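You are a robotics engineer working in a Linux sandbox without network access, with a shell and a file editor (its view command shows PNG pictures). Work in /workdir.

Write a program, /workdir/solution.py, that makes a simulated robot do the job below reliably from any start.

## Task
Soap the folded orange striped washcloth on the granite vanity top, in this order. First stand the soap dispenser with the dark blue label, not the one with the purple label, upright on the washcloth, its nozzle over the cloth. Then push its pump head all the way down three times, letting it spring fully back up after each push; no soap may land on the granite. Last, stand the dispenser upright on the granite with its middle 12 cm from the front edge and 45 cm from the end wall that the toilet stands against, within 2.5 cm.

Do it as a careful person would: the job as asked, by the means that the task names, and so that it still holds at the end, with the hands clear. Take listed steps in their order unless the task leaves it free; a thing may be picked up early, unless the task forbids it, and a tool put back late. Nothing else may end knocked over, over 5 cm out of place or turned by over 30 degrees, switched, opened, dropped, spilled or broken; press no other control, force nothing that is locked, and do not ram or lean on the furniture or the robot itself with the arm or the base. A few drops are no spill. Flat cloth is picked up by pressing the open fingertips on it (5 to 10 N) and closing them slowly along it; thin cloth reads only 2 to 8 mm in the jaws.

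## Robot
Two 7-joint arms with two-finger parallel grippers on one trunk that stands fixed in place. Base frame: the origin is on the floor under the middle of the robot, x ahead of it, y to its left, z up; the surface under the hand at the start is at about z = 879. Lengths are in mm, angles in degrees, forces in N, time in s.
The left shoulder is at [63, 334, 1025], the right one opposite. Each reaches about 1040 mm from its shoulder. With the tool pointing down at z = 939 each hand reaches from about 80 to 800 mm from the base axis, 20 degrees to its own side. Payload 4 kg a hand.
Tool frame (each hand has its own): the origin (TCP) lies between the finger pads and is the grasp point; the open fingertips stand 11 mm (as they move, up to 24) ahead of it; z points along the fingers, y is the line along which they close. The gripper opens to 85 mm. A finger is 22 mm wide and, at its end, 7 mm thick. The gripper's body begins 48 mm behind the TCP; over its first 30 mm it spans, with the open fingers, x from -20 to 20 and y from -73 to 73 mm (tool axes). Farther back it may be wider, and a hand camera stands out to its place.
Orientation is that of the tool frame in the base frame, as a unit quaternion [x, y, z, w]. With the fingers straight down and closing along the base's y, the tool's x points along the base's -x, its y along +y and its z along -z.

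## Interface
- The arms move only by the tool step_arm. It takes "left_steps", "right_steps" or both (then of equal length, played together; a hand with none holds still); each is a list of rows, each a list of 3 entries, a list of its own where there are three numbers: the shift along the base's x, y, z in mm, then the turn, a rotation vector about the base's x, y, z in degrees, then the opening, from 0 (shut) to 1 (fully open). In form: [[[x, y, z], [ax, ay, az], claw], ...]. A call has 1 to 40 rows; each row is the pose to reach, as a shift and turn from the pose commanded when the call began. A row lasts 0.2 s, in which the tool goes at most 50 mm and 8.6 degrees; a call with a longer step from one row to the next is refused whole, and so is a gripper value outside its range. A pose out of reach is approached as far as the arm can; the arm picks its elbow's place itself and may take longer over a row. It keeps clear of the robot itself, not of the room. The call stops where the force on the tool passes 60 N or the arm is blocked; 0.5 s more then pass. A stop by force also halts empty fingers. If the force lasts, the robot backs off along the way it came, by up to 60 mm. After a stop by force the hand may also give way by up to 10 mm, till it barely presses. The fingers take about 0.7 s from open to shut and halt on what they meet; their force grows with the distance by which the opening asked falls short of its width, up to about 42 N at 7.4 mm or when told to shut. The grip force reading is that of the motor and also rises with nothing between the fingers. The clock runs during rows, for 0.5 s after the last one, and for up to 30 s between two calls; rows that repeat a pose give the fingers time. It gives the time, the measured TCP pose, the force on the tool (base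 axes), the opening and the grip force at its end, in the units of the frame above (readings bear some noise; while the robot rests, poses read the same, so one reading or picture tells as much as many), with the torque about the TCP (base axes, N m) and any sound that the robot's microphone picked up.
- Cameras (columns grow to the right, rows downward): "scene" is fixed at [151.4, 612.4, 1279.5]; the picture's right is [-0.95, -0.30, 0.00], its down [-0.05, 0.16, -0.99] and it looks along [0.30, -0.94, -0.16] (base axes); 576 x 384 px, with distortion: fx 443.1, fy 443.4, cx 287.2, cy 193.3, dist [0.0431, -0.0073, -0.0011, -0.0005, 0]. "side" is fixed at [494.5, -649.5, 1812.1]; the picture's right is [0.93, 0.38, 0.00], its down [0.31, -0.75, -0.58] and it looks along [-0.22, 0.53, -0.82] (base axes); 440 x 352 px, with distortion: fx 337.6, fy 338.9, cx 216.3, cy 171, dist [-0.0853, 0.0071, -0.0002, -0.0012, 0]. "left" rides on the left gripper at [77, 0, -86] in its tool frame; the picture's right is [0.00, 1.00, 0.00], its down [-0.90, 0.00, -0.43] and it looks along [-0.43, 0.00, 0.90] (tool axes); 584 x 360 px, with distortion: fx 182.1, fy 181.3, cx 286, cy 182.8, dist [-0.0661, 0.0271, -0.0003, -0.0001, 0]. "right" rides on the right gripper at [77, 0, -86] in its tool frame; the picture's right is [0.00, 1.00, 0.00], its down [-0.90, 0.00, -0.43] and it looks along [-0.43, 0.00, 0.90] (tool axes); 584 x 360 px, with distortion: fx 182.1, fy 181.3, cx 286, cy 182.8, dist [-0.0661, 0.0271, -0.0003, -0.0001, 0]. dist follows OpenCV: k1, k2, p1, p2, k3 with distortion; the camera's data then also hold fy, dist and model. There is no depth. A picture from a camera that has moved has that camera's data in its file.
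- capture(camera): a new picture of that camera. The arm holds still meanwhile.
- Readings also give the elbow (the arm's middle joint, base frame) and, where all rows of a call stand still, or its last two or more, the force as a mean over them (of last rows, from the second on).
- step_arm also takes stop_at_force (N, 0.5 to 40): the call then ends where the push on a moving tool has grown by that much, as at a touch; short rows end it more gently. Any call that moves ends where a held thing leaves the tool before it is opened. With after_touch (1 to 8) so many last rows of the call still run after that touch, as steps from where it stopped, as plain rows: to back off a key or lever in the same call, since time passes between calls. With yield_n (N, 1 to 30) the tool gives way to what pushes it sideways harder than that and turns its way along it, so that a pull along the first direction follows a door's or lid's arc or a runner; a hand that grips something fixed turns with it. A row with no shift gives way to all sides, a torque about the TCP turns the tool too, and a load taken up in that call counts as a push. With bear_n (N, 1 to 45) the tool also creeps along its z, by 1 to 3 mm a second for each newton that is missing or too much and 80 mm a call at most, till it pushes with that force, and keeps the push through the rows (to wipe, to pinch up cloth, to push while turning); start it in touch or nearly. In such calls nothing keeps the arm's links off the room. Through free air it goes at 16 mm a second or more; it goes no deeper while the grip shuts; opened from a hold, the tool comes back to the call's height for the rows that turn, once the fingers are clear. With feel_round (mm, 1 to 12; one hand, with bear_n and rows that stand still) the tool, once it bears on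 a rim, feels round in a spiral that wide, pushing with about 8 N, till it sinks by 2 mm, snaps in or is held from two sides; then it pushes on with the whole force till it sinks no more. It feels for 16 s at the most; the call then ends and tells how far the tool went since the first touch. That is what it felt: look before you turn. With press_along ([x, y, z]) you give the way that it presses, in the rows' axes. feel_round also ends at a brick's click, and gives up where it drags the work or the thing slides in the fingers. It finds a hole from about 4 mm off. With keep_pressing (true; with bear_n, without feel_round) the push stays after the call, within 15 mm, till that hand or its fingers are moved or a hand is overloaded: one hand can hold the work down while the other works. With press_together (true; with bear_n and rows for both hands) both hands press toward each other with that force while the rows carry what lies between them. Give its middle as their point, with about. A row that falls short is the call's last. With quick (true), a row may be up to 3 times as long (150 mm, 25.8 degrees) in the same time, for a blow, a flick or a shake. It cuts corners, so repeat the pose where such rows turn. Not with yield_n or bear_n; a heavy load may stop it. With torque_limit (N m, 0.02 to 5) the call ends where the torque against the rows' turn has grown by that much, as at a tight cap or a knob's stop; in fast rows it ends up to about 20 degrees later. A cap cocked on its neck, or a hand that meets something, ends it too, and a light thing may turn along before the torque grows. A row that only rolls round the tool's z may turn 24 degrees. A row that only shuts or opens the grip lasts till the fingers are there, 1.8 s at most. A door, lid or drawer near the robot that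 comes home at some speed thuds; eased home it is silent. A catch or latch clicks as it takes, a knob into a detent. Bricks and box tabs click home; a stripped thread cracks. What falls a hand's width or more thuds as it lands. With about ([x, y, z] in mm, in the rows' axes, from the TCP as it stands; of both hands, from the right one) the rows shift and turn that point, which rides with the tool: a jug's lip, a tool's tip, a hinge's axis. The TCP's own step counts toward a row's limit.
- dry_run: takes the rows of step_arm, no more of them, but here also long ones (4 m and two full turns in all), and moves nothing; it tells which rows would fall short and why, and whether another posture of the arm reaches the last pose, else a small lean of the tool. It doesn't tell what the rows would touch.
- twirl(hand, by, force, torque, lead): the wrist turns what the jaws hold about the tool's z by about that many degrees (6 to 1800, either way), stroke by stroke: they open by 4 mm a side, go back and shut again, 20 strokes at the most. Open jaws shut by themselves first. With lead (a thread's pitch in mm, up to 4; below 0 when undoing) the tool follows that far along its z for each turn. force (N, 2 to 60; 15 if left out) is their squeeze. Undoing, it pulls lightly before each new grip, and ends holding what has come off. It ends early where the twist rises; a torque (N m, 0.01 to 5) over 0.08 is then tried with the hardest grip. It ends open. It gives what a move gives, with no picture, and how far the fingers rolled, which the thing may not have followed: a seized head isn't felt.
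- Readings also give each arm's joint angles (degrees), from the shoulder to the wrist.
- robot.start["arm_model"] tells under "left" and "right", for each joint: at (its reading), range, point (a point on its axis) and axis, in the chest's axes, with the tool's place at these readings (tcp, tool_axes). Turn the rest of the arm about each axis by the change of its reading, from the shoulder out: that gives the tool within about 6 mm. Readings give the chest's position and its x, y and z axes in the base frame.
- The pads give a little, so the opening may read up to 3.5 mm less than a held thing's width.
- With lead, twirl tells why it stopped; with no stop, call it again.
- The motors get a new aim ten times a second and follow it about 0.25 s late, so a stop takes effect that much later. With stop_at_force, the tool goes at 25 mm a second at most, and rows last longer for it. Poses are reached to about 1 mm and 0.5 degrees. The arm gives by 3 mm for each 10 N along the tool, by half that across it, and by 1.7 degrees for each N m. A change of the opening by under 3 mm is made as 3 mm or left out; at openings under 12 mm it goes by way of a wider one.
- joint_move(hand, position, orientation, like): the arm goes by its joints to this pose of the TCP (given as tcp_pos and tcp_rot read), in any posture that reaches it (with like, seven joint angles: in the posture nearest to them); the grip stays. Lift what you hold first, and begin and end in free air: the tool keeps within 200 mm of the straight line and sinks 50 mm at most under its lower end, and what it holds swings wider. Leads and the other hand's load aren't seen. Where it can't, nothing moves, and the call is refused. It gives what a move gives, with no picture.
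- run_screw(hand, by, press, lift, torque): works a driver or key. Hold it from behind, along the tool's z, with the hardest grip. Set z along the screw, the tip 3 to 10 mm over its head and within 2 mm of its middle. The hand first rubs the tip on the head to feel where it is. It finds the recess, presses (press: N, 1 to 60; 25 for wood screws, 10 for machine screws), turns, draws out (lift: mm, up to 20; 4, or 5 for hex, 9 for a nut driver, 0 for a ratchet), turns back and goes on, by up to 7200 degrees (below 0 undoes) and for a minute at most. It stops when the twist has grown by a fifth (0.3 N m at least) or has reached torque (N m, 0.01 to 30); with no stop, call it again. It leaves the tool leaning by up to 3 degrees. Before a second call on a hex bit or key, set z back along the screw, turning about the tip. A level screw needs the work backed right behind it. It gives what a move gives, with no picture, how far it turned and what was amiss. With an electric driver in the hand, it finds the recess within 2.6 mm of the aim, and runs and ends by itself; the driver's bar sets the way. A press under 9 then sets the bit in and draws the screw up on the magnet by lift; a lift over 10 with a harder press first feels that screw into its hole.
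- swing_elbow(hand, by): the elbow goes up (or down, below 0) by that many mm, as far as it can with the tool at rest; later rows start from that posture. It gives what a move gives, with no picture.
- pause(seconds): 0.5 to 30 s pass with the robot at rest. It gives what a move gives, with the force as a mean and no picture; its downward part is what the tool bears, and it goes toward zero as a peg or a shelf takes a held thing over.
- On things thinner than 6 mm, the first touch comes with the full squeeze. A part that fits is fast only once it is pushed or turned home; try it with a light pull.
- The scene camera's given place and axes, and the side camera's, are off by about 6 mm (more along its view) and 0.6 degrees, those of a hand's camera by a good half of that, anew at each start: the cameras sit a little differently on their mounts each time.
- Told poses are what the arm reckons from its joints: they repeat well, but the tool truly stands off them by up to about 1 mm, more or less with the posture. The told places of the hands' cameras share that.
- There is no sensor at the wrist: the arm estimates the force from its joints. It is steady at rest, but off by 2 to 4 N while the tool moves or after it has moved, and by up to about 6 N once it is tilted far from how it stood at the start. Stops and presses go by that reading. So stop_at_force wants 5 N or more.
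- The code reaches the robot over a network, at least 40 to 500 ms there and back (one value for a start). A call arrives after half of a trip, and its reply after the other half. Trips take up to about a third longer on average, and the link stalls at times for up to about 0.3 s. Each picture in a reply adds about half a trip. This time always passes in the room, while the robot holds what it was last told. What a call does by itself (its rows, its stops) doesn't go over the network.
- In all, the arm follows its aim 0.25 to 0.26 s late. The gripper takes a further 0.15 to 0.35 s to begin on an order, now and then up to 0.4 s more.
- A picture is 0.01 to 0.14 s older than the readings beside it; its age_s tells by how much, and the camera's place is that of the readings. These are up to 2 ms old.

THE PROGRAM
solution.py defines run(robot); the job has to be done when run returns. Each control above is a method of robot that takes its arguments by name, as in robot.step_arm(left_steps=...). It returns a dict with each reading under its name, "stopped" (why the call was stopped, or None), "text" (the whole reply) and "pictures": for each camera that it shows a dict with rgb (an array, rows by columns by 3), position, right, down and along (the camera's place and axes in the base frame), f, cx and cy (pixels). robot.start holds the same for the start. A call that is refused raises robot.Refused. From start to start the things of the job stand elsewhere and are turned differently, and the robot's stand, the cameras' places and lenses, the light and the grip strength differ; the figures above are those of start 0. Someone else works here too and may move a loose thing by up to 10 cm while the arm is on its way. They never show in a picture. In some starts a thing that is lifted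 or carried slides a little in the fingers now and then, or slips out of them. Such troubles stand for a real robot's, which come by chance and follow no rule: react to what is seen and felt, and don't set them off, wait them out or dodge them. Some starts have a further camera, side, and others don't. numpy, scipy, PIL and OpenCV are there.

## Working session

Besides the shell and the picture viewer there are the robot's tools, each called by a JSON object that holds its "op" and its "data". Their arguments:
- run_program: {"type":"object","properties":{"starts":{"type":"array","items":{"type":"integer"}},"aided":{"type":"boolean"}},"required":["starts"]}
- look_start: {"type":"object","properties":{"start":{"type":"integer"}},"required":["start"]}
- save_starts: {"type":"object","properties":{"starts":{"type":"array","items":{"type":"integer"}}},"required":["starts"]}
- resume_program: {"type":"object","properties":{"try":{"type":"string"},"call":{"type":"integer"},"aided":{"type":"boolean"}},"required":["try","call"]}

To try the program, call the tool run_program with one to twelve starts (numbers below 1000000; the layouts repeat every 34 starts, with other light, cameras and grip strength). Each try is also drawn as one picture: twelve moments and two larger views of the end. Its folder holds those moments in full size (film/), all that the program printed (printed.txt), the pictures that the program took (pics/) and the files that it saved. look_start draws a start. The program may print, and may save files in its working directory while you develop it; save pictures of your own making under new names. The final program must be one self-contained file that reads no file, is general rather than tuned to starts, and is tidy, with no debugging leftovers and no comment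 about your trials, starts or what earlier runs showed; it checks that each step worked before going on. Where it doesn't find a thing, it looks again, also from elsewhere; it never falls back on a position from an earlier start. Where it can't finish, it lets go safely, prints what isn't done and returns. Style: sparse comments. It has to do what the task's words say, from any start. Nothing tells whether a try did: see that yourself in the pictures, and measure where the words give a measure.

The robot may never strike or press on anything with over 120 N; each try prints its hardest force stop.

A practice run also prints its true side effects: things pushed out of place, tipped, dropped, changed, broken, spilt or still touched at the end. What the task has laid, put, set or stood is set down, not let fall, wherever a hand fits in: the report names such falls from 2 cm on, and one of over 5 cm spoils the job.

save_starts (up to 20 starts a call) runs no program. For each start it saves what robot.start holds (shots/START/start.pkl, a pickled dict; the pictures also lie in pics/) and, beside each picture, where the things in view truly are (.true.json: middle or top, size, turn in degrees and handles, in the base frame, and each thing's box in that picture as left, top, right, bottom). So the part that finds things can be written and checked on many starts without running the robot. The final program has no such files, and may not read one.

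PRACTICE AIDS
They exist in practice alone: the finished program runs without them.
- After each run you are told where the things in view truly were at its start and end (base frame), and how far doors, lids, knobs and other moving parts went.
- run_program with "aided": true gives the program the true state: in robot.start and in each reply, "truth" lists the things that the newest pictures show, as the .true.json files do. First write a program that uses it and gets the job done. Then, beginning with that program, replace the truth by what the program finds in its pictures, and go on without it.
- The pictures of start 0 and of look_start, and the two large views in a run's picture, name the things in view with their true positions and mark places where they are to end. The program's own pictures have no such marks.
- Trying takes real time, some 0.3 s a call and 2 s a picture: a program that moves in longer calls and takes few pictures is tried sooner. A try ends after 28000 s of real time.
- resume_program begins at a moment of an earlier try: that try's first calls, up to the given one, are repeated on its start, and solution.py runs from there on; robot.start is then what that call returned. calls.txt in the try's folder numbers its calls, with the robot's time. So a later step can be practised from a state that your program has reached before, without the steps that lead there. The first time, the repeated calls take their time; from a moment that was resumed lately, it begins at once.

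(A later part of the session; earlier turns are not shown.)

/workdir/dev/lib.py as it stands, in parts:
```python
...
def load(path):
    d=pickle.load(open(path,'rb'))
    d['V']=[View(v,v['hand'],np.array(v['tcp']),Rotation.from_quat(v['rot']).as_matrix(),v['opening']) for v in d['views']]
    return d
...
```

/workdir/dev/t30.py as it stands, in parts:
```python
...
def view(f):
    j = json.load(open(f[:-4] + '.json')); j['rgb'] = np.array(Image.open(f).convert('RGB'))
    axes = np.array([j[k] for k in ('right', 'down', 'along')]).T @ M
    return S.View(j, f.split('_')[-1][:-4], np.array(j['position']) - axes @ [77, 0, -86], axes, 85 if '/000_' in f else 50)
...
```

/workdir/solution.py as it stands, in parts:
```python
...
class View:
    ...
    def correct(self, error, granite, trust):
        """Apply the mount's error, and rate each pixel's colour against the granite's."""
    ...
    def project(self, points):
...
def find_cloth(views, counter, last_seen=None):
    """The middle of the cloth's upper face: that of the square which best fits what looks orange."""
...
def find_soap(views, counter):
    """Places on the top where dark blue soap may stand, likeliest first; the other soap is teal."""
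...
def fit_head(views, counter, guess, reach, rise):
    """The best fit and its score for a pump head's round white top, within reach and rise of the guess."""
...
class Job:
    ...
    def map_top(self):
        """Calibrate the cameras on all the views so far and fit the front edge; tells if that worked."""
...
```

{"op": "run_program", "data": {"starts": [2040,2041,2042,2043,2044,2045]}}

```text
start 2040: the program ran to its end; ended at 174 s after 128 calls; force stops 0; side effects: none; picture: runs/037_start2040/film.png
truly, at the start (base frame, mm): blue soap bottle middle [429.0, 40.0, 961.0], turned -145.0 degrees; orange washcloth middle [335.0, -123.0, 890.0], its own corners [[425.0, -21.0, 882.0], [409.0, -18.0, 887.0], [409.0, -15.0, 893.0], [426.0, -37.0, 897.0]], 27% lying open; blue soap pump middle [424.0, 46.0, 1072.0], slid to -0.0 (shut 0.0, open 13.0); vanity top top [390.0, -380.0, 879.0], turned 180.0 degrees; lilac soap pump middle [684.0, 29.0, 1044.0], slid to -0.0 (shut 0.0, open 13.0); mini hair clip jaw middle [465.0, -42.0, 884.0], turned to -0.0 degrees (shut 0.0, open 55.0); tall plastic cup middle [615.0, -76.0, 963.0], turned -125.0 degrees; mini hair clip jaw middle [500.0, -90.0, 884.0], turned to -0.0 degrees (shut 0.0, open 55.0); lilac soap bottle middle [690.0, 24.0, 947.0], turned -130.0 degrees
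truly, at the end (base frame, mm): blue soap bottle middle [352.0, -347.0, 961.0], turned -154.0 degrees; orange washcloth middle [335.0, -123.0, 890.0], its own corners [[425.0, -21.0, 882.0], [409.0, -18.0, 887.0], [409.0, -15.0, 893.0], [426.0, -38.0, 897.0]], 27% lying open; blue soap pump middle [349.0, -340.0, 1072.0], slid to -0.0 (shut 0.0, open 13.0); vanity top top [390.0, -380.0, 879.0], turned 180.0 degrees; paper towel roll middle [534.0, -564.0, 1023.0], turned 180.0 degrees; paper towel stand middle [534.0, -564.0, 1040.0], turned -145.0 degrees
truly, parts that move: blue soap pump slides from 0 (shut) to 13 (open) mm: -0 at the start, -0 to 13 on the way, -0 at the end; lilac soap pump slides from 0 (shut) to 13 (open) mm: -0 at the start, -0 to -0 on the way, -0 at the end; mini hair clip jaw turns from 0 (shut) to 55 (open) degrees: -0 at the start, -0 to -0 on the way, -0 at the end; mini hair clip jaw turns from 0 (shut) to 55 (open) degrees: -0 at the start, -0 to -0 on the way, -0 at the end; bathroom spray trigger turns from 0 (shut) to 22 (open) degrees: -0 at the start, -0 to -0 on the way, -0 at the end; hot faucet handle turns from 0 (shut) to 75 (open) degrees: 0 at the start, 0 to 0 on the way, 0 at the end; cold faucet handle turns from 0 (shut) to 75 (open) degrees: 0 at the start, 0 to 0 on the way, 0 at the end; sink drain lift rod slides from 0 (shut) to 24 (open) mm: -0 at the start, -0 to -0 on the way, -0 at the end
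Done: the cloth is soaped and the dispenser stands at its place.

start 2041: the program ran to its end; ended at 192 s after 131 calls; force stops 0; side effects: none; picture: runs/037_start2041/film.png
truly, at the start (base frame, mm): blue soap bottle middle [458.0, 87.0, 961.0], turned -145.0 degrees; orange washcloth middle [335.0, -73.0, 890.0], its own corners [[425.0, 29.0, 882.0], [409.0, 32.0, 887.0], [409.0, 35.0, 893.0], [426.0, 13.0, 897.0]], 27% lying open; blue soap pump middle [454.0, 93.0, 1072.0], slid to -0.0 (shut 0.0, open 13.0); vanity top top [390.0, -330.0, 879.0], turned 180.0 degrees; lilac soap pump middle [684.0, 79.0, 1044.0], slid to -0.0 (shut 0.0, open 13.0); tall plastic cup middle [615.0, -26.0, 963.0], turned -125.0 degrees; paper towel roll middle [534.0, -514.0, 1023.0], turned 180.0 degrees; lilac soap bottle middle [690.0, 74.0, 947.0], turned -130.0 degrees
truly, at the end (base frame, mm): blue soap bottle middle [350.0, -301.0, 961.0], turned -146.0 degrees; orange washcloth middle [335.0, -73.0, 890.0], its own corners [[425.0, 29.0, 882.0], [409.0, 32.0, 887.0], [409.0, 35.0, 893.0], [426.0, 12.0, 897.0]], 27% lying open; blue soap pump middle [346.0, -294.0, 1072.0], slid to -0.0 (shut 0.0, open 13.0); vanity top top [390.0, -330.0, 879.0], turned 180.0 degrees; paper towel roll middle [534.0, -514.0, 1023.0], turned 180.0 degrees; paper towel stand middle [534.0, -514.0, 1040.0], turned -145.0 degrees; lilac soap pump middle [684.0, 79.0, 1044.0], slid to -0.0 (shut 0.0, open 13.0); mini hair clip jaw middle [465.0, 8.0, 884.0], turned to -0.0 degrees (shut 0.0, open 55.0); cold faucet handle middle [677.0, 262.0, 944.0], turned to 0.0 degrees (shut 0.0, open 75.0)
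truly, parts that move: blue soap pump slides from 0 (shut) to 13 (open) mm: -0 at the start, -0 to 13 on the way, -0 at the end; lilac soap pump slides from 0 (shut) to 13 (open) mm: -0 at the start, -0 to -0 on the way, -0 at the end; cold faucet handle turns from 0 (shut) to 75 (open) degrees: 0 at the start, 0 to 0 on the way, 0 at the end; bathroom spray trigger turns from 0 (shut) to 22 (open) degrees: -0 at the start, -0 to -0 on the way, -0 at the end; hot faucet handle turns from 0 (shut) to 75 (open) degrees: 0 at the start, 0 to 0 on the way, 0 at the end; sink drain lift rod slides from 0 (shut) to 24 (open) mm: -0 at the start, -0 to -0 on the way, -0 at the end; wipes tub lid turns from 0 (shut) to 120 (open) degrees: -0 at the start, -0 to -0 on the way, -0 at the end; glass spray trigger turns from 0 (shut) to 22 (open) degrees: -0 at the start, -0 to -0 on the way, -0 at the end
Done: the cloth is soaped and the dispenser stands at its place.

start 2042: the program ran to its end; ended at 157 s after 138 calls; force stops 0; side effects: none; picture: runs/037_start2042/film.png
truly, at the start (base frame, mm): blue soap bottle middle [633.0, 210.0, 961.0], turned -144.0 degrees; orange washcloth middle [335.0, -73.0, 890.0], its own corners [[425.0, 29.0, 882.0], [409.0, 32.0, 887.0], [409.0, 35.0, 893.0], [426.0, 13.0, 897.0]], 27% lying open; blue soap pump middle [628.0, 217.0, 1072.0], slid to -0.0 (shut 0.0, open 13.0); vanity top top [390.0, -330.0, 879.0], turned 180.0 degrees; lilac soap pump middle [684.0, 79.0, 1044.0], slid to -0.0 (shut 0.0, open 13.0); tall plastic cup middle [615.0, -26.0, 963.0], turned -125.0 degrees
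truly, at the end (base frame, mm): blue soap bottle middle [351.0, -301.0, 961.0], turned -150.0 degrees; orange washcloth middle [335.0, -73.0, 890.0], its own corners [[425.0, 29.0, 882.0], [409.0, 32.0, 887.0], [409.0, 35.0, 893.0], [425.0, 12.0, 897.0]], 27% lying open; blue soap pump middle [347.0, -294.0, 1072.0], slid to -0.0 (shut 0.0, open 13.0); vanity top top [390.0, -330.0, 879.0], turned 180.0 degrees; paper towel roll middle [534.0, -514.0, 1023.0], turned 180.0 degrees; paper towel stand middle [534.0, -514.0, 1040.0], turned -145.0 degrees; lilac soap pump middle [684.0, 79.0, 1044.0], slid to -0.0 (shut 0.0, open 13.0)
truly, parts that move: blue soap pump slides from 0 (shut) to 13 (open) mm: -0 at the start, -0 to 13 on the way, -0 at the end; lilac soap pump slides from 0 (shut) to 13 (open) mm: -0 at the start, -0 to -0 on the way, -0 at the end; cold faucet handle turns from 0 (shut) to 75 (open) degrees: -0 at the start, -0 to -0 on the way, -0 at the end; bathroom spray trigger turns from 0 (shut) to 22 (open) degrees: -0 at the start, -0 to -0 on the way, -0 at the end; hot faucet handle turns from 0 (shut) to 75 (open) degrees: 0 at the start, 0 to 0 on the way, 0 at the end; sink drain lift rod slides from 0 (shut) to 24 (open) mm: -0 at the start, -0 to -0 on the way, -0 at the end; wipes tub lid turns from 0 (shut) to 120 (open) degrees: -0 at the start, -0 to -0 on the way, -0 at the end; glass spray trigger turns from 0 (shut) to 22 (open) degrees: -0 at the start, -0 to -0 on the way, -0 at the end
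Done: the cloth is soaped and the dispenser stands at its place.

start 2043: the program ran to its end; ended at 165 s after 132 calls; force stops 0; side effects: none; picture: runs/037_start2043/film.png
truly, at the start (base frame, mm): blue soap bottle middle [770.0, 251.0, 961.0], turned -100.0 degrees; orange washcloth middle [783.0, 44.0, 890.0], its own corners [[775.0, 179.0, 882.0], [762.0, 171.0, 887.0], [759.0, 173.0, 893.0], [787.0, 169.0, 897.0]], 27% lying open; blue soap pump middle [762.0, 252.0, 1072.0], slid to -0.0 (shut 0.0, open 13.0); vanity top top [1004.0, -99.0, 879.0], turned -135.0 degrees
truly, at the end (base frame, mm): blue soap bottle middle [963.0, -105.0, 961.0], turned -176.0 degrees; orange washcloth middle [783.0, 44.0, 890.0], its own corners [[775.0, 179.0, 882.0], [761.0, 171.0, 887.0], [760.0, 172.0, 893.0], [787.0, 168.0, 897.0]], 27% lying open; blue soap pump middle [962.0, -97.0, 1072.0], slid to -0.0 (shut 0.0, open 13.0); vanity top top [1004.0, -99.0, 879.0], turned -135.0 degrees; lilac soap pump middle [923.0, 398.0, 1044.0], slid to -0.0 (shut 0.0, open 13.0); cold faucet handle middle [789.0, 523.0, 944.0], turned to 0.0 degrees (shut 0.0, open 75.0); paper towel roll middle [1236.0, -127.0, 1023.0], turned -135.0 degrees; tall plastic cup middle [948.0, 275.0, 963.0], turned -80.0 degrees; sink drain lift rod middle [766.0, 590.0, 951.0], slid to -0.0 (shut 0.0, open 24.0); lilac soap bottle middle [931.0, 399.0, 947.0], turned -85.0 degrees; hot faucet handle middle [698.0, 613.0, 944.0], turned to 0.0 degrees (shut 0.0, open 75.0); paper towel stand middle [1236.0, -127.0, 1040.0], turned -100.0 degrees
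truly, parts that move: blue soap pump slides from 0 (shut) to 13 (open) mm: -0 at the start, -0 to 11.2 on the way, -0 at the end; bathroom spray trigger turns from 0 (shut) to 22 (open) degrees: -0 at the start, -0 to -0 on the way, -0 at the end; hot faucet handle turns from 0 (shut) to 75 (open) degrees: 0 at the start, 0 to 0 on the way, 0 at the end; glass spray trigger turns from 0 (shut) to 22 (open) degrees: -0 at the start, -0 to -0 on the way, -0 at the end; wipes tub lid turns from 0 (shut) to 120 (open) degrees: -0 at the start, -0 to -0 on the way, -0 at the end; sink drain lift rod slides from 0 (shut) to 24 (open) mm: -0 at the start, -0 to -0 on the way, -0 at the end; cold faucet handle turns from 0 (shut) to 75 (open) degrees: 0 at the start, 0 to 0 on the way, 0 at the end; lilac soap pump slides from 0 (shut) to 13 (open) mm: -0 at the start, -0 to -0 on the way, -0 at the end
Done: the cloth is soaped and the dispenser stands at its place.

start 2044: the program ran to its end; ended at 211 s after 141 calls; force stops 0; side effects: none; picture: runs/037_start2044/film.png
truly, at the start (base frame, mm): blue soap bottle middle [682.0, 176.0, 961.0], turned -145.0 degrees; orange washcloth middle [335.0, -73.0, 890.0], its own corners [[425.0, 29.0, 882.0], [409.0, 32.0, 887.0], [409.0, 35.0, 893.0], [426.0, 13.0, 897.0]], 27% lying open; blue soap pump middle [678.0, 181.0, 1072.0], slid to -0.0 (shut 0.0, open 13.0); vanity top top [390.0, -330.0, 879.0], turned 180.0 degrees; lilac soap pump middle [684.0, 79.0, 1044.0], slid to -0.0 (shut 0.0, open 13.0); tall plastic cup middle [615.0, -26.0, 963.0], turned -125.0 degrees
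truly, at the end (base frame, mm): blue soap bottle middle [351.0, -295.0, 961.0], turned -147.0 degrees; orange washcloth middle [335.0, -73.0, 890.0], its own corners [[425.0, 29.0, 882.0], [409.0, 32.0, 887.0], [409.0, 35.0, 893.0], [426.0, 12.0, 897.0]], 27% lying open; blue soap pump middle [346.0, -289.0, 1072.0], slid to -0.0 (shut 0.0, open 13.0); vanity top top [390.0, -330.0, 879.0], turned 180.0 degrees; paper towel roll middle [534.0, -514.0, 1023.0], turned 180.0 degrees; paper towel stand middle [534.0, -514.0, 1040.0], turned -145.0 degrees; lilac soap pump middle [684.0, 79.0, 1044.0], slid to -0.0 (shut 0.0, open 13.0); cold faucet handle middle [677.0, 262.0, 944.0], turned to 0.1 degrees (shut 0.0, open 75.0)
truly, parts that move: blue soap pump slides from 0 (shut) to 13 (open) mm: -0 at the start, -0 to 13 on the way, -0 at the end; lilac soap pump slides from 0 (shut) to 13 (open) mm: -0 at the start, -0 to -0 on the way, -0 at the end; cold faucet handle turns from 0 (shut) to 75 (open) degrees: 0.1 at the start, 0.1 to 0.1 on the way, 0.1 at the end; bathroom spray trigger turns from 0 (shut) to 22 (open) degrees: -0 at the start, -0 to -0 on the way, -0 at the end; hot faucet handle turns from 0 (shut) to 75 (open) degrees: 0 at the start, 0 to 0 on the way, 0 at the end; sink drain lift rod slides from 0 (shut) to 24 (open) mm: -0 at the start, -0 to -0 on the way, -0 at the end; glass spray trigger turns from 0 (shut) to 22 (open) degrees: -0 at the start, -0 to -0 on the way, -0 at the end; wipes tub lid turns from 0 (shut) to 120 (open) degrees: -0 at the start, -0 to -0 on the way, -0 at the end
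Done: the cloth is soaped and the dispenser stands at its place.

start 2045: the program ran to its end; ended at 165 s after 144 calls; force stops 0; side effects: none; picture: runs/037_start2045/film.png
truly, at the start (base frame, mm): blue soap bottle middle [634.0, 217.0, 961.0], turned -143.0 degrees; orange washcloth middle [335.0, -73.0, 890.0], its own corners [[425.0, 29.0, 882.0], [409.0, 32.0, 887.0], [409.0, 35.0, 893.0], [426.0, 13.0, 897.0]], 27% lying open; blue soap pump middle [629.0, 223.0, 1072.0], slid to -0.0 (shut 0.0, open 13.0); vanity top top [390.0, -330.0, 879.0], turned 180.0 degrees; lilac soap pump middle [684.0, 79.0, 1044.0], slid to -0.0 (shut 0.0, open 13.0); tall plastic cup middle [615.0, -26.0, 963.0], turned -125.0 degrees
truly, at the end (base frame, mm): blue soap bottle middle [352.0, -303.0, 961.0], turned -151.0 degrees; orange washcloth middle [335.0, -73.0, 890.0], its own corners [[425.0, 29.0, 882.0], [409.0, 32.0, 887.0], [409.0, 35.0, 893.0], [426.0, 12.0, 897.0]], 27% lying open; blue soap pump middle [348.0, -296.0, 1072.0], slid to -0.0 (shut 0.0, open 13.0); vanity top top [390.0, -330.0, 879.0], turned 180.0 degrees; paper towel roll middle [534.0, -514.0, 1023.0], turned 180.0 degrees; paper towel stand middle [534.0, -514.0, 1040.0], turned -145.0 degrees; lilac soap pump middle [684.0, 79.0, 1044.0], slid to -0.0 (shut 0.0, open 13.0); cold faucet handle middle [677.0, 262.0, 944.0], turned to -0.0 degrees (shut 0.0, open 75.0)
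truly, parts that move: blue soap pump slides from 0 (shut) to 13 (open) mm: -0 at the start, -0 to 13 on the way, -0 at the end; lilac soap pump slides from 0 (shut) to 13 (open) mm: -0 at the start, -0 to -0 on the way, -0 at the end; cold faucet handle turns from 0 (shut) to 75 (open) degrees: -0 at the start, -0 to -0 on the way, -0 at the end; bathroom spray trigger turns from 0 (shut) to 22 (open) degrees: -0 at the start, -0 to -0 on the way, -0 at the end; hot faucet handle turns from 0 (shut) to 75 (open) degrees: 0 at the start, 0 to 0 on the way, 0 at the end; sink drain lift rod slides from 0 (shut) to 24 (open) mm: -0 at the start, -0 to -0 on the way, -0 at the end; bathroom outlet test button slides from 0 (shut) to 3 (open) mm: -0 at the start, -0 to -0 on the way, -0 at the end; bathroom outlet reset button slides from 0 (shut) to 3 (open) mm: -0 at the start, -0 to -0 on the way, -0 at the end
Done: the cloth is soaped and the dispenser stands at its place.
```

{"op": "run_program", "data": {"starts": [2046,2047,2048,2049,2077,2078]}}

```text
start 2046: the program ran to its end; ended at 210 s after 145 calls; force stops 0; side effects: none; picture: runs/038_start2046/film.png
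truly, at the start (base frame, mm): blue soap bottle middle [633.0, 169.0, 961.0], turned -145.0 degrees; orange washcloth middle [335.0, -123.0, 890.0], its own corners [[425.0, -21.0, 882.0], [409.0, -18.0, 887.0], [409.0, -15.0, 893.0], [426.0, -37.0, 897.0]], 27% lying open; blue soap pump middle [629.0, 175.0, 1072.0], slid to -0.0 (shut 0.0, open 13.0); vanity top top [390.0, -380.0, 879.0], turned 180.0 degrees; lilac soap pump middle [684.0, 29.0, 1044.0], slid to -0.0 (shut 0.0, open 13.0); tall plastic cup middle [615.0, -76.0, 963.0], turned -125.0 degrees; cold faucet handle middle [677.0, 212.0, 944.0], turned to 0.0 degrees (shut 0.0, open 75.0)
truly, at the end (base frame, mm): blue soap bottle middle [353.0, -352.0, 961.0], turned -159.0 degrees; orange washcloth middle [335.0, -123.0, 890.0], its own corners [[425.0, -21.0, 882.0], [409.0, -18.0, 887.0], [409.0, -15.0, 893.0], [425.0, -38.0, 898.0]], 27% lying open; blue soap pump middle [350.0, -345.0, 1072.0], slid to -0.0 (shut 0.0, open 13.0); vanity top top [390.0, -380.0, 879.0], turned 180.0 degrees; paper towel roll middle [534.0, -564.0, 1023.0], turned 180.0 degrees; paper towel stand middle [534.0, -564.0, 1040.0], turned -145.0 degrees
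truly, parts that move: blue soap pump slides from 0 (shut) to 13 (open) mm: -0 at the start, -0 to 13 on the way, -0 at the end; lilac soap pump slides from 0 (shut) to 13 (open) mm: -0 at the start, -0 to -0 on the way, -0 at the end; cold faucet handle turns from 0 (shut) to 75 (open) degrees: 0 at the start, 0 to 0 on the way, -0 at the end; bathroom spray trigger turns from 0 (shut) to 22 (open) degrees: -0 at the start, -0 to -0 on the way, -0 at the end; hot faucet handle turns from 0 (shut) to 75 (open) degrees: 0 at the start, 0 to 0 on the way, 0 at the end; sink drain lift rod slides from 0 (shut) to 24 (open) mm: -0 at the start, -0 to -0 on the way, -0 at the end; glass spray trigger turns from 0 (shut) to 22 (open) degrees: -0 at the start, -0 to -0 on the way, -0 at the end; wipes tub lid turns from 0 (shut) to 120 (open) degrees: -0 at the start, -0 to -0 on the way, -0 at the end
Done: the cloth is soaped and the dispenser stands at its place.

start 2047: the program ran to its end; ended at 170 s after 138 calls; force stops 0; side effects: none; picture: runs/038_start2047/film.png
truly, at the start (base frame, mm): blue soap bottle middle [652.0, 115.0, 961.0], turned -145.0 degrees; orange washcloth middle [335.0, -122.0, 890.0], its own corners [[425.0, -21.0, 882.0], [409.0, -18.0, 887.0], [409.0, -15.0, 893.0], [426.0, -37.0, 897.0]], 27% lying open; blue soap pump middle [647.0, 121.0, 1072.0], slid to -0.0 (shut 0.0, open 13.0); vanity top top [390.0, -380.0, 879.0], turned -180.0 degrees; lilac soap pump middle [684.0, 29.0, 1044.0], slid to -0.0 (shut 0.0, open 13.0); mini hair clip jaw middle [465.0, -42.0, 884.0], turned to -0.0 degrees (shut 0.0, open 55.0); tall plastic cup middle [615.0, -76.0, 963.0], turned -125.0 degrees; cold faucet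 handle middle [677.0, 212.0, 944.0], turned to 0.0 degrees (shut 0.0, open 75.0)
truly, at the end (base frame, mm): blue soap bottle middle [351.0, -353.0, 961.0], turned -157.0 degrees; orange washcloth middle [335.0, -122.0, 890.0], its own corners [[425.0, -21.0, 882.0], [409.0, -18.0, 887.0], [409.0, -15.0, 893.0], [426.0, -38.0, 897.0]], 27% lying open; blue soap pump middle [348.0, -345.0, 1072.0], slid to -0.0 (shut 0.0, open 13.0); vanity top top [390.0, -380.0, 879.0], turned -180.0 degrees; paper towel roll middle [534.0, -564.0, 1023.0], turned -180.0 degrees; paper towel stand middle [534.0, -564.0, 1040.0], turned -145.0 degrees
truly, parts that move: blue soap pump slides from 0 (shut) to 13 (open) mm: -0 at the start, -0 to 13 on the way, -0 at the end; lilac soap pump slides from 0 (shut) to 13 (open) mm: -0 at the start, -0 to -0 on the way, -0 at the end; mini hair clip jaw turns from 0 (shut) to 55 (open) degrees: -0 at the start, -0 to -0 on the way, -0 at the end; cold faucet handle turns from 0 (shut) to 75 (open) degrees: 0 at the start, 0 to 0 on the way, 0 at the end; bathroom spray trigger turns from 0 (shut) to 22 (open) degrees: -0 at the start, -0 to -0 on the way, -0 at the end; hot faucet handle turns from 0 (shut) to 75 (open) degrees: 0 at the start, 0 to 0 on the way, 0 at the end; sink drain lift rod slides from 0 (shut) to 24 (open) mm: -0 at the start, -0 to -0 on the way, -0 at the end; glass spray trigger turns from 0 (shut) to 22 (open) degrees: -0 at the start, -0 to -0 on the way, -0 at the end
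Done: the cloth is soaped and the dispenser stands at its place.

start 2048: the program ran to its end; ended at 219 s after 133 calls; force stops 0; side effects: none; picture: runs/038_start2048/film.png
truly, at the start (base frame, mm): blue soap bottle middle [702.0, 115.0, 961.0], turned -145.0 degrees; orange washcloth middle [385.0, -123.0, 890.0], its own corners [[475.0, -21.0, 882.0], [459.0, -18.0, 887.0], [459.0, -15.0, 893.0], [476.0, -37.0, 897.0]], 27% lying open; blue soap pump middle [698.0, 121.0, 1072.0], slid to -0.0 (shut 0.0, open 13.0); vanity top top [440.0, -380.0, 879.0], turned 180.0 degrees; lilac soap pump middle [734.0, 29.0, 1044.0], slid to -0.0 (shut 0.0, open 13.0); tall plastic cup middle [665.0, -76.0, 963.0], turned -125.0 degrees
truly, at the end (base frame, mm): blue soap bottle middle [401.0, -350.0, 961.0], turned -161.0 degrees; orange washcloth middle [385.0, -123.0, 890.0], its own corners [[475.0, -21.0, 882.0], [459.0, -18.0, 887.0], [459.0, -15.0, 893.0], [476.0, -38.0, 897.0]], 27% lying open; blue soap pump middle [399.0, -342.0, 1072.0], slid to -0.0 (shut 0.0, open 13.0); vanity top top [440.0, -380.0, 879.0], turned 180.0 degrees; paper towel roll middle [584.0, -564.0, 1023.0], turned 180.0 degrees; paper towel stand middle [584.0, -564.0, 1040.0], turned -145.0 degrees; lilac soap pump middle [734.0, 29.0, 1044.0], slid to -0.0 (shut 0.0, open 13.0)
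truly, parts that move: blue soap pump slides from 0 (shut) to 13 (open) mm: -0 at the start, -0 to 13 on the way, -0 at the end; lilac soap pump slides from 0 (shut) to 13 (open) mm: -0 at the start, -0 to -0 on the way, -0 at the end; bathroom spray trigger turns from 0 (shut) to 22 (open) degrees: -0 at the start, -0 to -0 on the way, -0 at the end; hot faucet handle turns from 0 (shut) to 75 (open) degrees: 0 at the start, 0 to 0 on the way, 0 at the end; cold faucet handle turns from 0 (shut) to 75 (open) degrees: 0 at the start, 0 to 0 on the way, 0 at the end; wipes tub lid turns from 0 (shut) to 120 (open) degrees: -0 at the start, -0 to -0 on the way, -0 at the end; sink drain lift rod slides from 0 (shut) to 24 (open) mm: -0 at the start, -0 to -0 on the way, -0 at the end; glass spray trigger turns from 0 (shut) to 22 (open) degrees: -0 at the start, -0 to -0 on the way, -0 at the end
Done: the cloth is soaped and the dispenser stands at its place.

start 2049: the program ran to its end; ended at 163 s after 140 calls; force stops 0; side effects: none; picture: runs/038_start2049/film.png
truly, at the start (base frame, mm): blue soap bottle middle [652.0, 165.0, 961.0], turned -145.0 degrees; orange washcloth middle [335.0, -73.0, 890.0], its own corners [[425.0, 29.0, 882.0], [409.0, 32.0, 887.0], [409.0, 35.0, 893.0], [426.0, 13.0, 897.0]], 27% lying open; blue soap pump middle [648.0, 171.0, 1072.0], slid to -0.0 (shut 0.0, open 13.0); vanity top top [390.0, -330.0, 879.0], turned 180.0 degrees; tall plastic cup middle [615.0, -26.0, 963.0], turned -125.0 degrees; lilac soap pump middle [684.0, 79.0, 1044.0], slid to -0.0 (shut 0.0, open 13.0)
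truly, at the end (base frame, mm): blue soap bottle middle [351.0, -304.0, 961.0], turned -164.0 degrees; orange washcloth middle [335.0, -73.0, 890.0], its own corners [[425.0, 29.0, 882.0], [409.0, 32.0, 887.0], [409.0, 35.0, 893.0], [426.0, 12.0, 897.0]], 27% lying open; blue soap pump middle [348.0, -297.0, 1072.0], slid to -0.0 (shut 0.0, open 13.0); vanity top top [390.0, -330.0, 879.0], turned 180.0 degrees; paper towel roll middle [534.0, -514.0, 1023.0], turned 180.0 degrees; paper towel stand middle [534.0, -514.0, 1040.0], turned -145.0 degrees; lilac soap pump middle [684.0, 79.0, 1044.0], slid to -0.0 (shut 0.0, open 13.0)
truly, parts that move: blue soap pump slides from 0 (shut) to 13 (open) mm: -0 at the start, -0 to 13 on the way, -0 at the end; lilac soap pump slides from 0 (shut) to 13 (open) mm: -0 at the start, -0 to -0 on the way, -0 at the end; cold faucet handle turns from 0 (shut) to 75 (open) degrees: 0 at the start, 0 to 0 on the way, 0 at the end; bathroom spray trigger turns from 0 (shut) to 22 (open) degrees: -0 at the start, -0 to -0 on the way, -0 at the end; hot faucet handle turns from 0 (shut) to 75 (open) degrees: 0 at the start, 0 to 0 on the way, 0 at the end; sink drain lift rod slides from 0 (shut) to 24 (open) mm: -0 at the start, -0 to -0 on the way, -0 at the end; wipes tub lid turns from 0 (shut) to 120 (open) degrees: -0 at the start, -0 to -0 on the way, -0 at the end; glass spray trigger turns from 0 (shut) to 22 (open) degrees: -0 at the start, -0 to -0 on the way, -0 at the end
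Done: the cloth is soaped and the dispenser stands at its place.

start 2077: the program ran to its end; ended at 172 s after 134 calls; force stops 0; side effects: none; picture: runs/038_start2077/film.png
truly, at the start (base frame, mm): blue soap bottle middle [770.0, 251.0, 961.0], turned -100.0 degrees; orange washcloth middle [783.0, 44.0, 890.0], its own corners [[775.0, 180.0, 882.0], [761.0, 171.0, 887.0], [759.0, 173.0, 893.0], [787.0, 169.0, 897.0]], 27% lying open; blue soap pump middle [762.0, 253.0, 1072.0], slid to -0.0 (shut 0.0, open 13.0); vanity top top [1004.0, -99.0, 879.0], turned -135.0 degrees
truly, at the end (base frame, mm): blue soap bottle middle [959.0, -105.0, 961.0], turned -175.0 degrees; orange washcloth middle [783.0, 44.0, 890.0], its own corners [[775.0, 180.0, 882.0], [761.0, 171.0, 887.0], [759.0, 173.0, 893.0], [787.0, 168.0, 897.0]], 27% lying open; blue soap pump middle [958.0, -97.0, 1072.0], slid to -0.0 (shut 0.0, open 13.0); vanity top top [1004.0, -99.0, 879.0], turned -135.0 degrees; lilac soap pump middle [923.0, 398.0, 1044.0], slid to -0.0 (shut 0.0, open 13.0); cold faucet handle middle [788.0, 523.0, 944.0], turned to 0.0 degrees (shut 0.0, open 75.0); paper towel roll middle [1236.0, -127.0, 1023.0], turned -135.0 degrees; tall plastic cup middle [948.0, 275.0, 963.0], turned -80.0 degrees; sink drain lift rod middle [766.0, 591.0, 951.0], slid to -0.0 (shut 0.0, open 24.0); lilac soap bottle middle [930.0, 399.0, 947.0], turned -85.0 degrees; hot faucet handle middle [698.0, 613.0, 944.0], turned to 0.0 degrees (shut 0.0, open 75.0); paper towel stand middle [1236.0, -127.0, 1040.0], turned -100.0 degrees
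truly, parts that move: blue soap pump slides from 0 (shut) to 13 (open) mm: -0 at the start, -0 to 10.3 on the way, -0 at the end; bathroom spray trigger turns from 0 (shut) to 22 (open) degrees: -0 at the start, -0 to -0 on the way, -0 at the end; hot faucet handle turns from 0 (shut) to 75 (open) degrees: 0 at the start, 0 to 0 on the way, 0 at the end; glass spray trigger turns from 0 (shut) to 22 (open) degrees: -0 at the start, -0 to -0 on the way, -0 at the end; wipes tub lid turns from 0 (shut) to 120 (open) degrees: -0 at the start, -0 to -0 on the way, -0 at the end; cold faucet handle turns from 0 (shut) to 75 (open) degrees: 0 at the start, 0 to 0 on the way, 0 at the end; sink drain lift rod slides from 0 (shut) to 24 (open) mm: -0 at the start, -0 to -0 on the way, -0 at the end; lilac soap pump slides from 0 (shut) to 13 (open) mm: -0 at the start, -0 to -0 on the way, -0 at the end
Done: the cloth is soaped and the dispenser stands at its place.

start 2078: the program ran to its end; ended at 199 s after 154 calls; force stops 0; side effects: none; picture: runs/038_start2078/film.png
truly, at the start (base frame, mm): blue soap bottle middle [682.0, 176.0, 961.0], turned -145.0 degrees; orange washcloth middle [335.0, -73.0, 890.0], its own corners [[425.0, 29.0, 882.0], [409.0, 32.0, 887.0], [409.0, 35.0, 893.0], [426.0, 13.0, 897.0]], 27% lying open; blue soap pump middle [678.0, 181.0, 1072.0], slid to -0.0 (shut 0.0, open 13.0); vanity top top [390.0, -330.0, 879.0], turned 180.0 degrees; wipes tub lid middle [457.0, 727.0, 1094.0], turned to -0.0 degrees (shut 0.0, open 120.0); bathroom spray trigger middle [544.0, 618.0, 1087.0], turned to -0.0 degrees (shut 0.0, open 22.0); wipes tub middle [458.0, 727.0, 984.0], turned -80.0 degrees; bathroom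 spray middle [563.0, 650.0, 1009.0], turned -30.0 degrees; glass spray trigger middle [662.0, 664.0, 1115.0], turned to -0.0 degrees (shut 0.0, open 22.0); tall plastic cup middle [615.0, -26.0, 963.0], turned -125.0 degrees
truly, at the end (base frame, mm): blue soap bottle middle [332.0, -293.0, 961.0], turned -172.0 degrees; orange washcloth middle [335.0, -73.0, 890.0], its own corners [[425.0, 29.0, 882.0], [409.0, 32.0, 887.0], [409.0, 35.0, 893.0], [426.0, 12.0, 897.0]], 27% lying open; blue soap pump middle [331.0, -285.0, 1072.0], slid to -0.0 (shut 0.0, open 13.0); vanity top top [390.0, -330.0, 879.0], turned 180.0 degrees; bleach-stained towel middle [-318.0, -687.0, 1369.0], its own corners [[-168.0, -673.0, 1183.0], [-469.0, -676.0, 1193.0], [-469.0, -703.0, 1214.0], [-169.0, -694.0, 1222.0]], 6% lying open; lilac soap pump middle [684.0, 79.0, 1044.0], slid to -0.0 (shut 0.0, open 13.0); tall plastic cup middle [615.0, -26.0, 963.0], turned -125.0 degrees; lilac soap bottle middle [690.0, 74.0, 947.0], turned -130.0 degrees; cold faucet handle middle [677.0, 262.0, 944.0], turned to 0.1 degrees (shut 0.0, open 75.0)
truly, parts that move: blue soap pump slides from 0 (shut) to 13 (open) mm: -0 at the start, -0 to 13 on the way, -0 at the end; wipes tub lid turns from 0 (shut) to 120 (open) degrees: -0 at the start, -0 to -0 on the way, -0 at the end; bathroom spray trigger turns from 0 (shut) to 22 (open) degrees: -0 at the start, -0 to -0 on the way, -0 at the end; glass spray trigger turns from 0 (shut) to 22 (open) degrees: -0 at the start, -0 to -0 on the way, -0 at the end; lilac soap pump slides from 0 (shut) to 13 (open) mm: -0 at the start, -0 to -0 on the way, -0 at the end; cold faucet handle turns from 0 (shut) to 75 (open) degrees: 0.1 at the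 start, 0.1 to 0.1 on the way, 0.1 at the end; hot faucet handle turns from 0 (shut) to 75 (open) degrees: 0 at the start, 0 to 0 on the way, 0 at the end; sink drain lift rod slides from 0 (shut) to 24 (open) mm: -0 at the start, -0 to -0 on the way, -0 at the end
Stopped: the blue dispenser was not seen standing. Not done: stand it at its place.
```

View /workdir/runs/038_start2078/film.png

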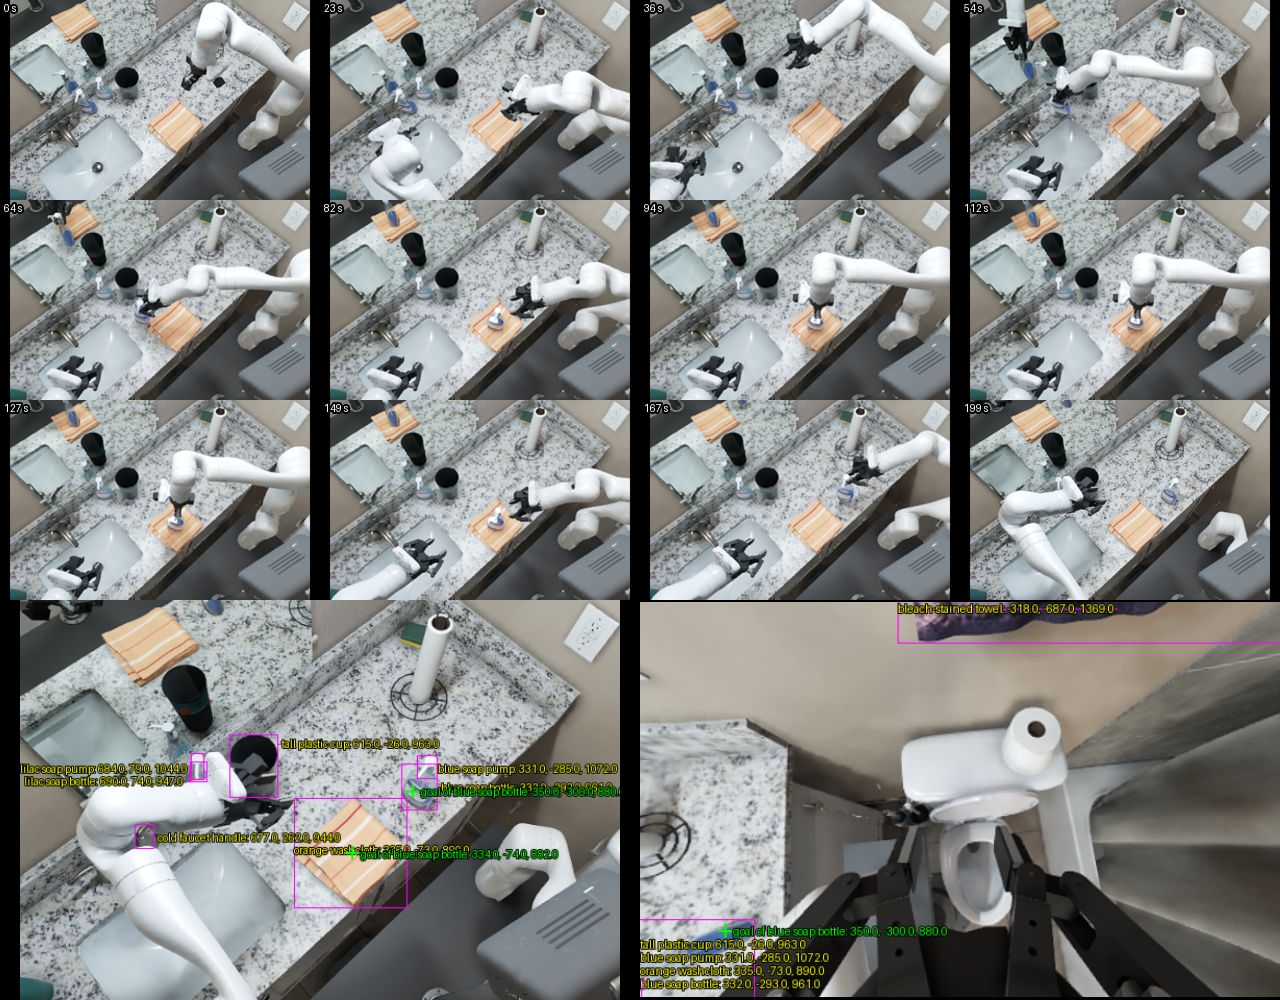

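```bash
cd /workdir && python - <<'EOF'
import glob, json
from PIL import Image, ImageDraw
fs = sorted(glob.glob('runs/038_start2078/pics/*_right.png') + glob.glob('runs/038_start2078/pics/*_left.png'))
print([f.split('/')[-1][:-4] for f in fs])
last, held = fs[-8:], fs[-17:-8]
sheet = Image.new('RGB', (1536, 190 + 2 * 237))
for k, f in enumerate(held):
    im = Image.open(f).convert('RGB').crop((201, 90, 371, 280))
    p = json.load(open(f[:-4] + '.json'))['position']
    ImageDraw.Draw(im).text((2, 2), f.split('/')[-1][:5] + ' ' + ' '.join('%.0f' % v for v in p), fill='red')
    sheet.paste(im, (k * 170, 0))
for k, f in enumerate(last):
    im = Image.open(f).convert('RGB').resize((384, 237), Image.LANCZOS)
    p = json.load(open(f[:-4] + '.json'))['position']
    ImageDraw.Draw(im).text((2, 2), f.split('/')[-1][:5] + ' ' + ' '.join('%.0f' % v for v in p), fill='red')
    sheet.paste(im, (k // 2 * 384, 190 + k % 2 * 237))
sheet.save('pics/s2078.png')
EOF
```

```text
['000_left', '000_right', '007_left', '008_right', '012_right', '015_right', '021_left', '022_right', '023_left', '025_right', '032_left', '033_right', '038_right', '040_right', '043_right', '045_right', '047_right', '050_right', '052_right', '054_right', '057_right', '059_right', '061_right', '064_right', '066_right', '067_left', '068_right', '073_left', '074_right', '080_left', '081_right', '096_left', '097_right', '112_left', '113_right', '136_left', '137_right', '141_right', '143_right', '146_right', '148_right', '150_right', '152_right', '154_right', '157_right', '159_right', '164_left', '165_right', '172_left', '173_right', '176_left', '177_right', '180_left', '181_right']
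```

View /workdir/pics/s2078.png

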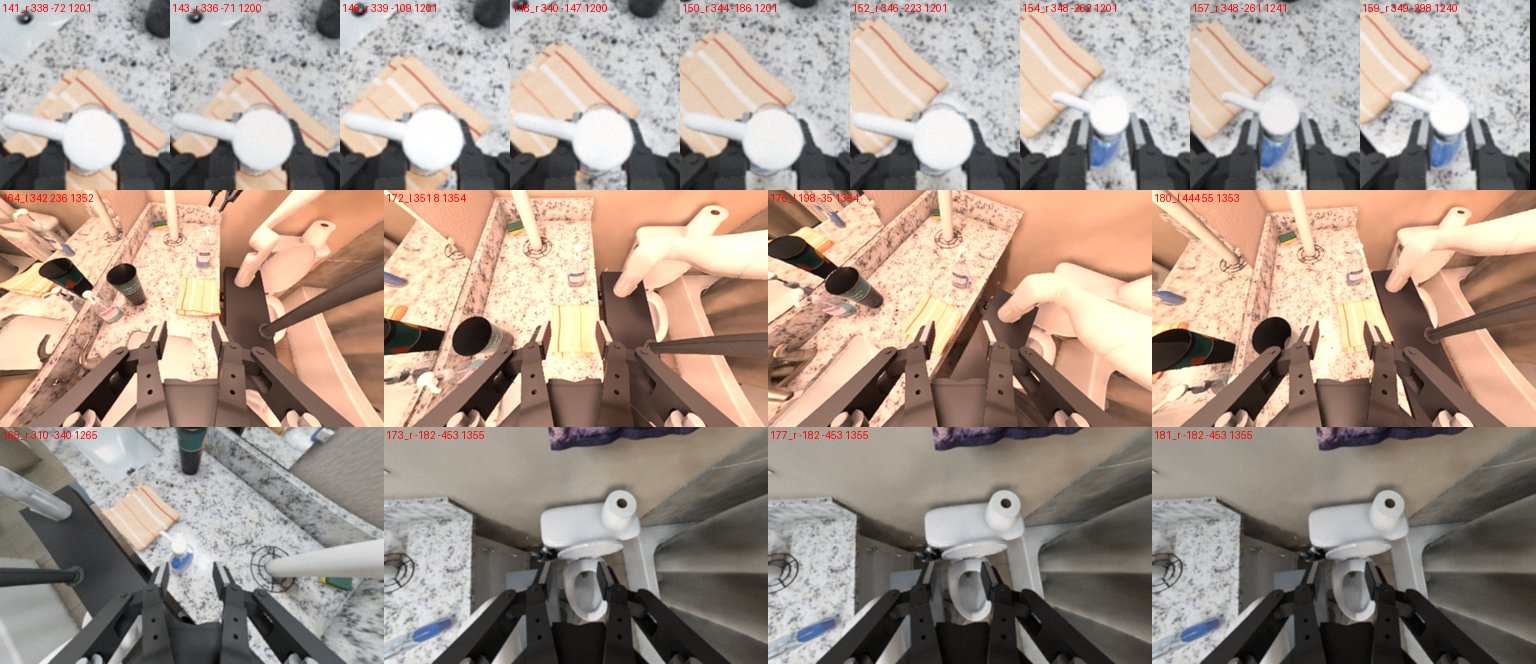

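```bash
cd /workdir && cat > dev/t31.py <<'EOF'
import sys, glob, json, pickle, os
sys.path.insert(0, '/workdir'); sys.path.insert(0, '/workdir/dev')
import numpy as np
import solution as S
from t30 import view
r = '/workdir/runs/038_start2078'
fs = sorted(glob.glob(r + '/pics/*_left.png') + glob.glob(r + '/pics/*_right.png'))
job = S.Job.__new__(S.Job); job.views = [view(f) for f in fs[:8]]; job.top, job.cameras = S.TOP_GUESS, None
job.map_top(); job.map_top()
print({h: (c[1].round(), c[2].round(2)) for h, c in job.cameras.items()})
cloth = S.find_cloth(job.views, job.counter)
vs = [view(f) for f in fs[-8:]]
for v in vs: v.correct(*job.cameras[v.hand])
for n in (2, 4, 6, 8):
    soap = S.find_soap(vs[:n], job.counter)
    print(n, 'soap', soap.round().tolist(), [(h.round(1).tolist(), round(float(s), 2)) for h, s in (S.fit_head(vs[:n], job.counter, f + S.UP * S.HEAD_HEIGHT, 40, 6) for f in soap)])
true = np.array([332., -293, 1077])
for v in vs:
    t = v.trust; v.trust = 1
    h, s = S.fit_head([v], job.counter, true, 6, 0); print(v.hand, h.round(), round(float(s), 2)); v.trust = t
from PIL import Image
x, y = vs[1].project(true).astype(int)
Image.fromarray(vs[1].rgb[y-40:y+60, x-60:x+60]).resize((720, 600), Image.BICUBIC).save('/workdir/pics/a.png')
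print(vs[1].pale[y-2:y+3, x-16:x+17:2].mean(0).round(2))
EOF
python dev/t31.py; grep -h "   head " runs/0[23]*/log.txt | awk '{print $2}' | sort -n | awk '{a[NR]=$1} END{print NR, a[1], a[int(NR*.02)], a[int(NR*.05)], a[int(NR*.1)], a[int(NR*.5)]}'
```

```text
{'left': (array([201., 154., 129.]), np.float64(1.0)), 'right': (array([175., 178., 178.]), np.float64(1.0))}
2 soap [[319.0, -284.0, 879.0]] [([333.0, -289.5, 1074.9], 0.31)]
4 soap [[319.0, -284.0, 879.0]] [([333.1, -289.4, 1074.8], 0.31)]
6 soap [[319.0, -288.0, 879.0]] [([333.0, -289.6, 1075.1], 0.31)]
8 soap [[323.0, -284.0, 879.0]] [([332.2, -290.8, 1079.5], 0.36)]
left [ 333. -296. 1077.] 0.01
right [ 333. -290. 1077.] 0.29
left [ 332. -286. 1077.] 0.0
right [ 327. -298. 1077.] 0.0
left [ 337. -298. 1077.] 0.01
right [ 327. -298. 1077.] 0.0
left [ 328. -295. 1077.] 0.09
right [ 327. -298. 1077.] 0.0
[1.18 1.15 1.23 1.35 1.34 1.35 1.35 1.36 1.35 1.34 1.35 1.35 1.34 1.35
 1.26 1.21 1.21]
231 0.11 0.14 0.28 0.49 1.04
```

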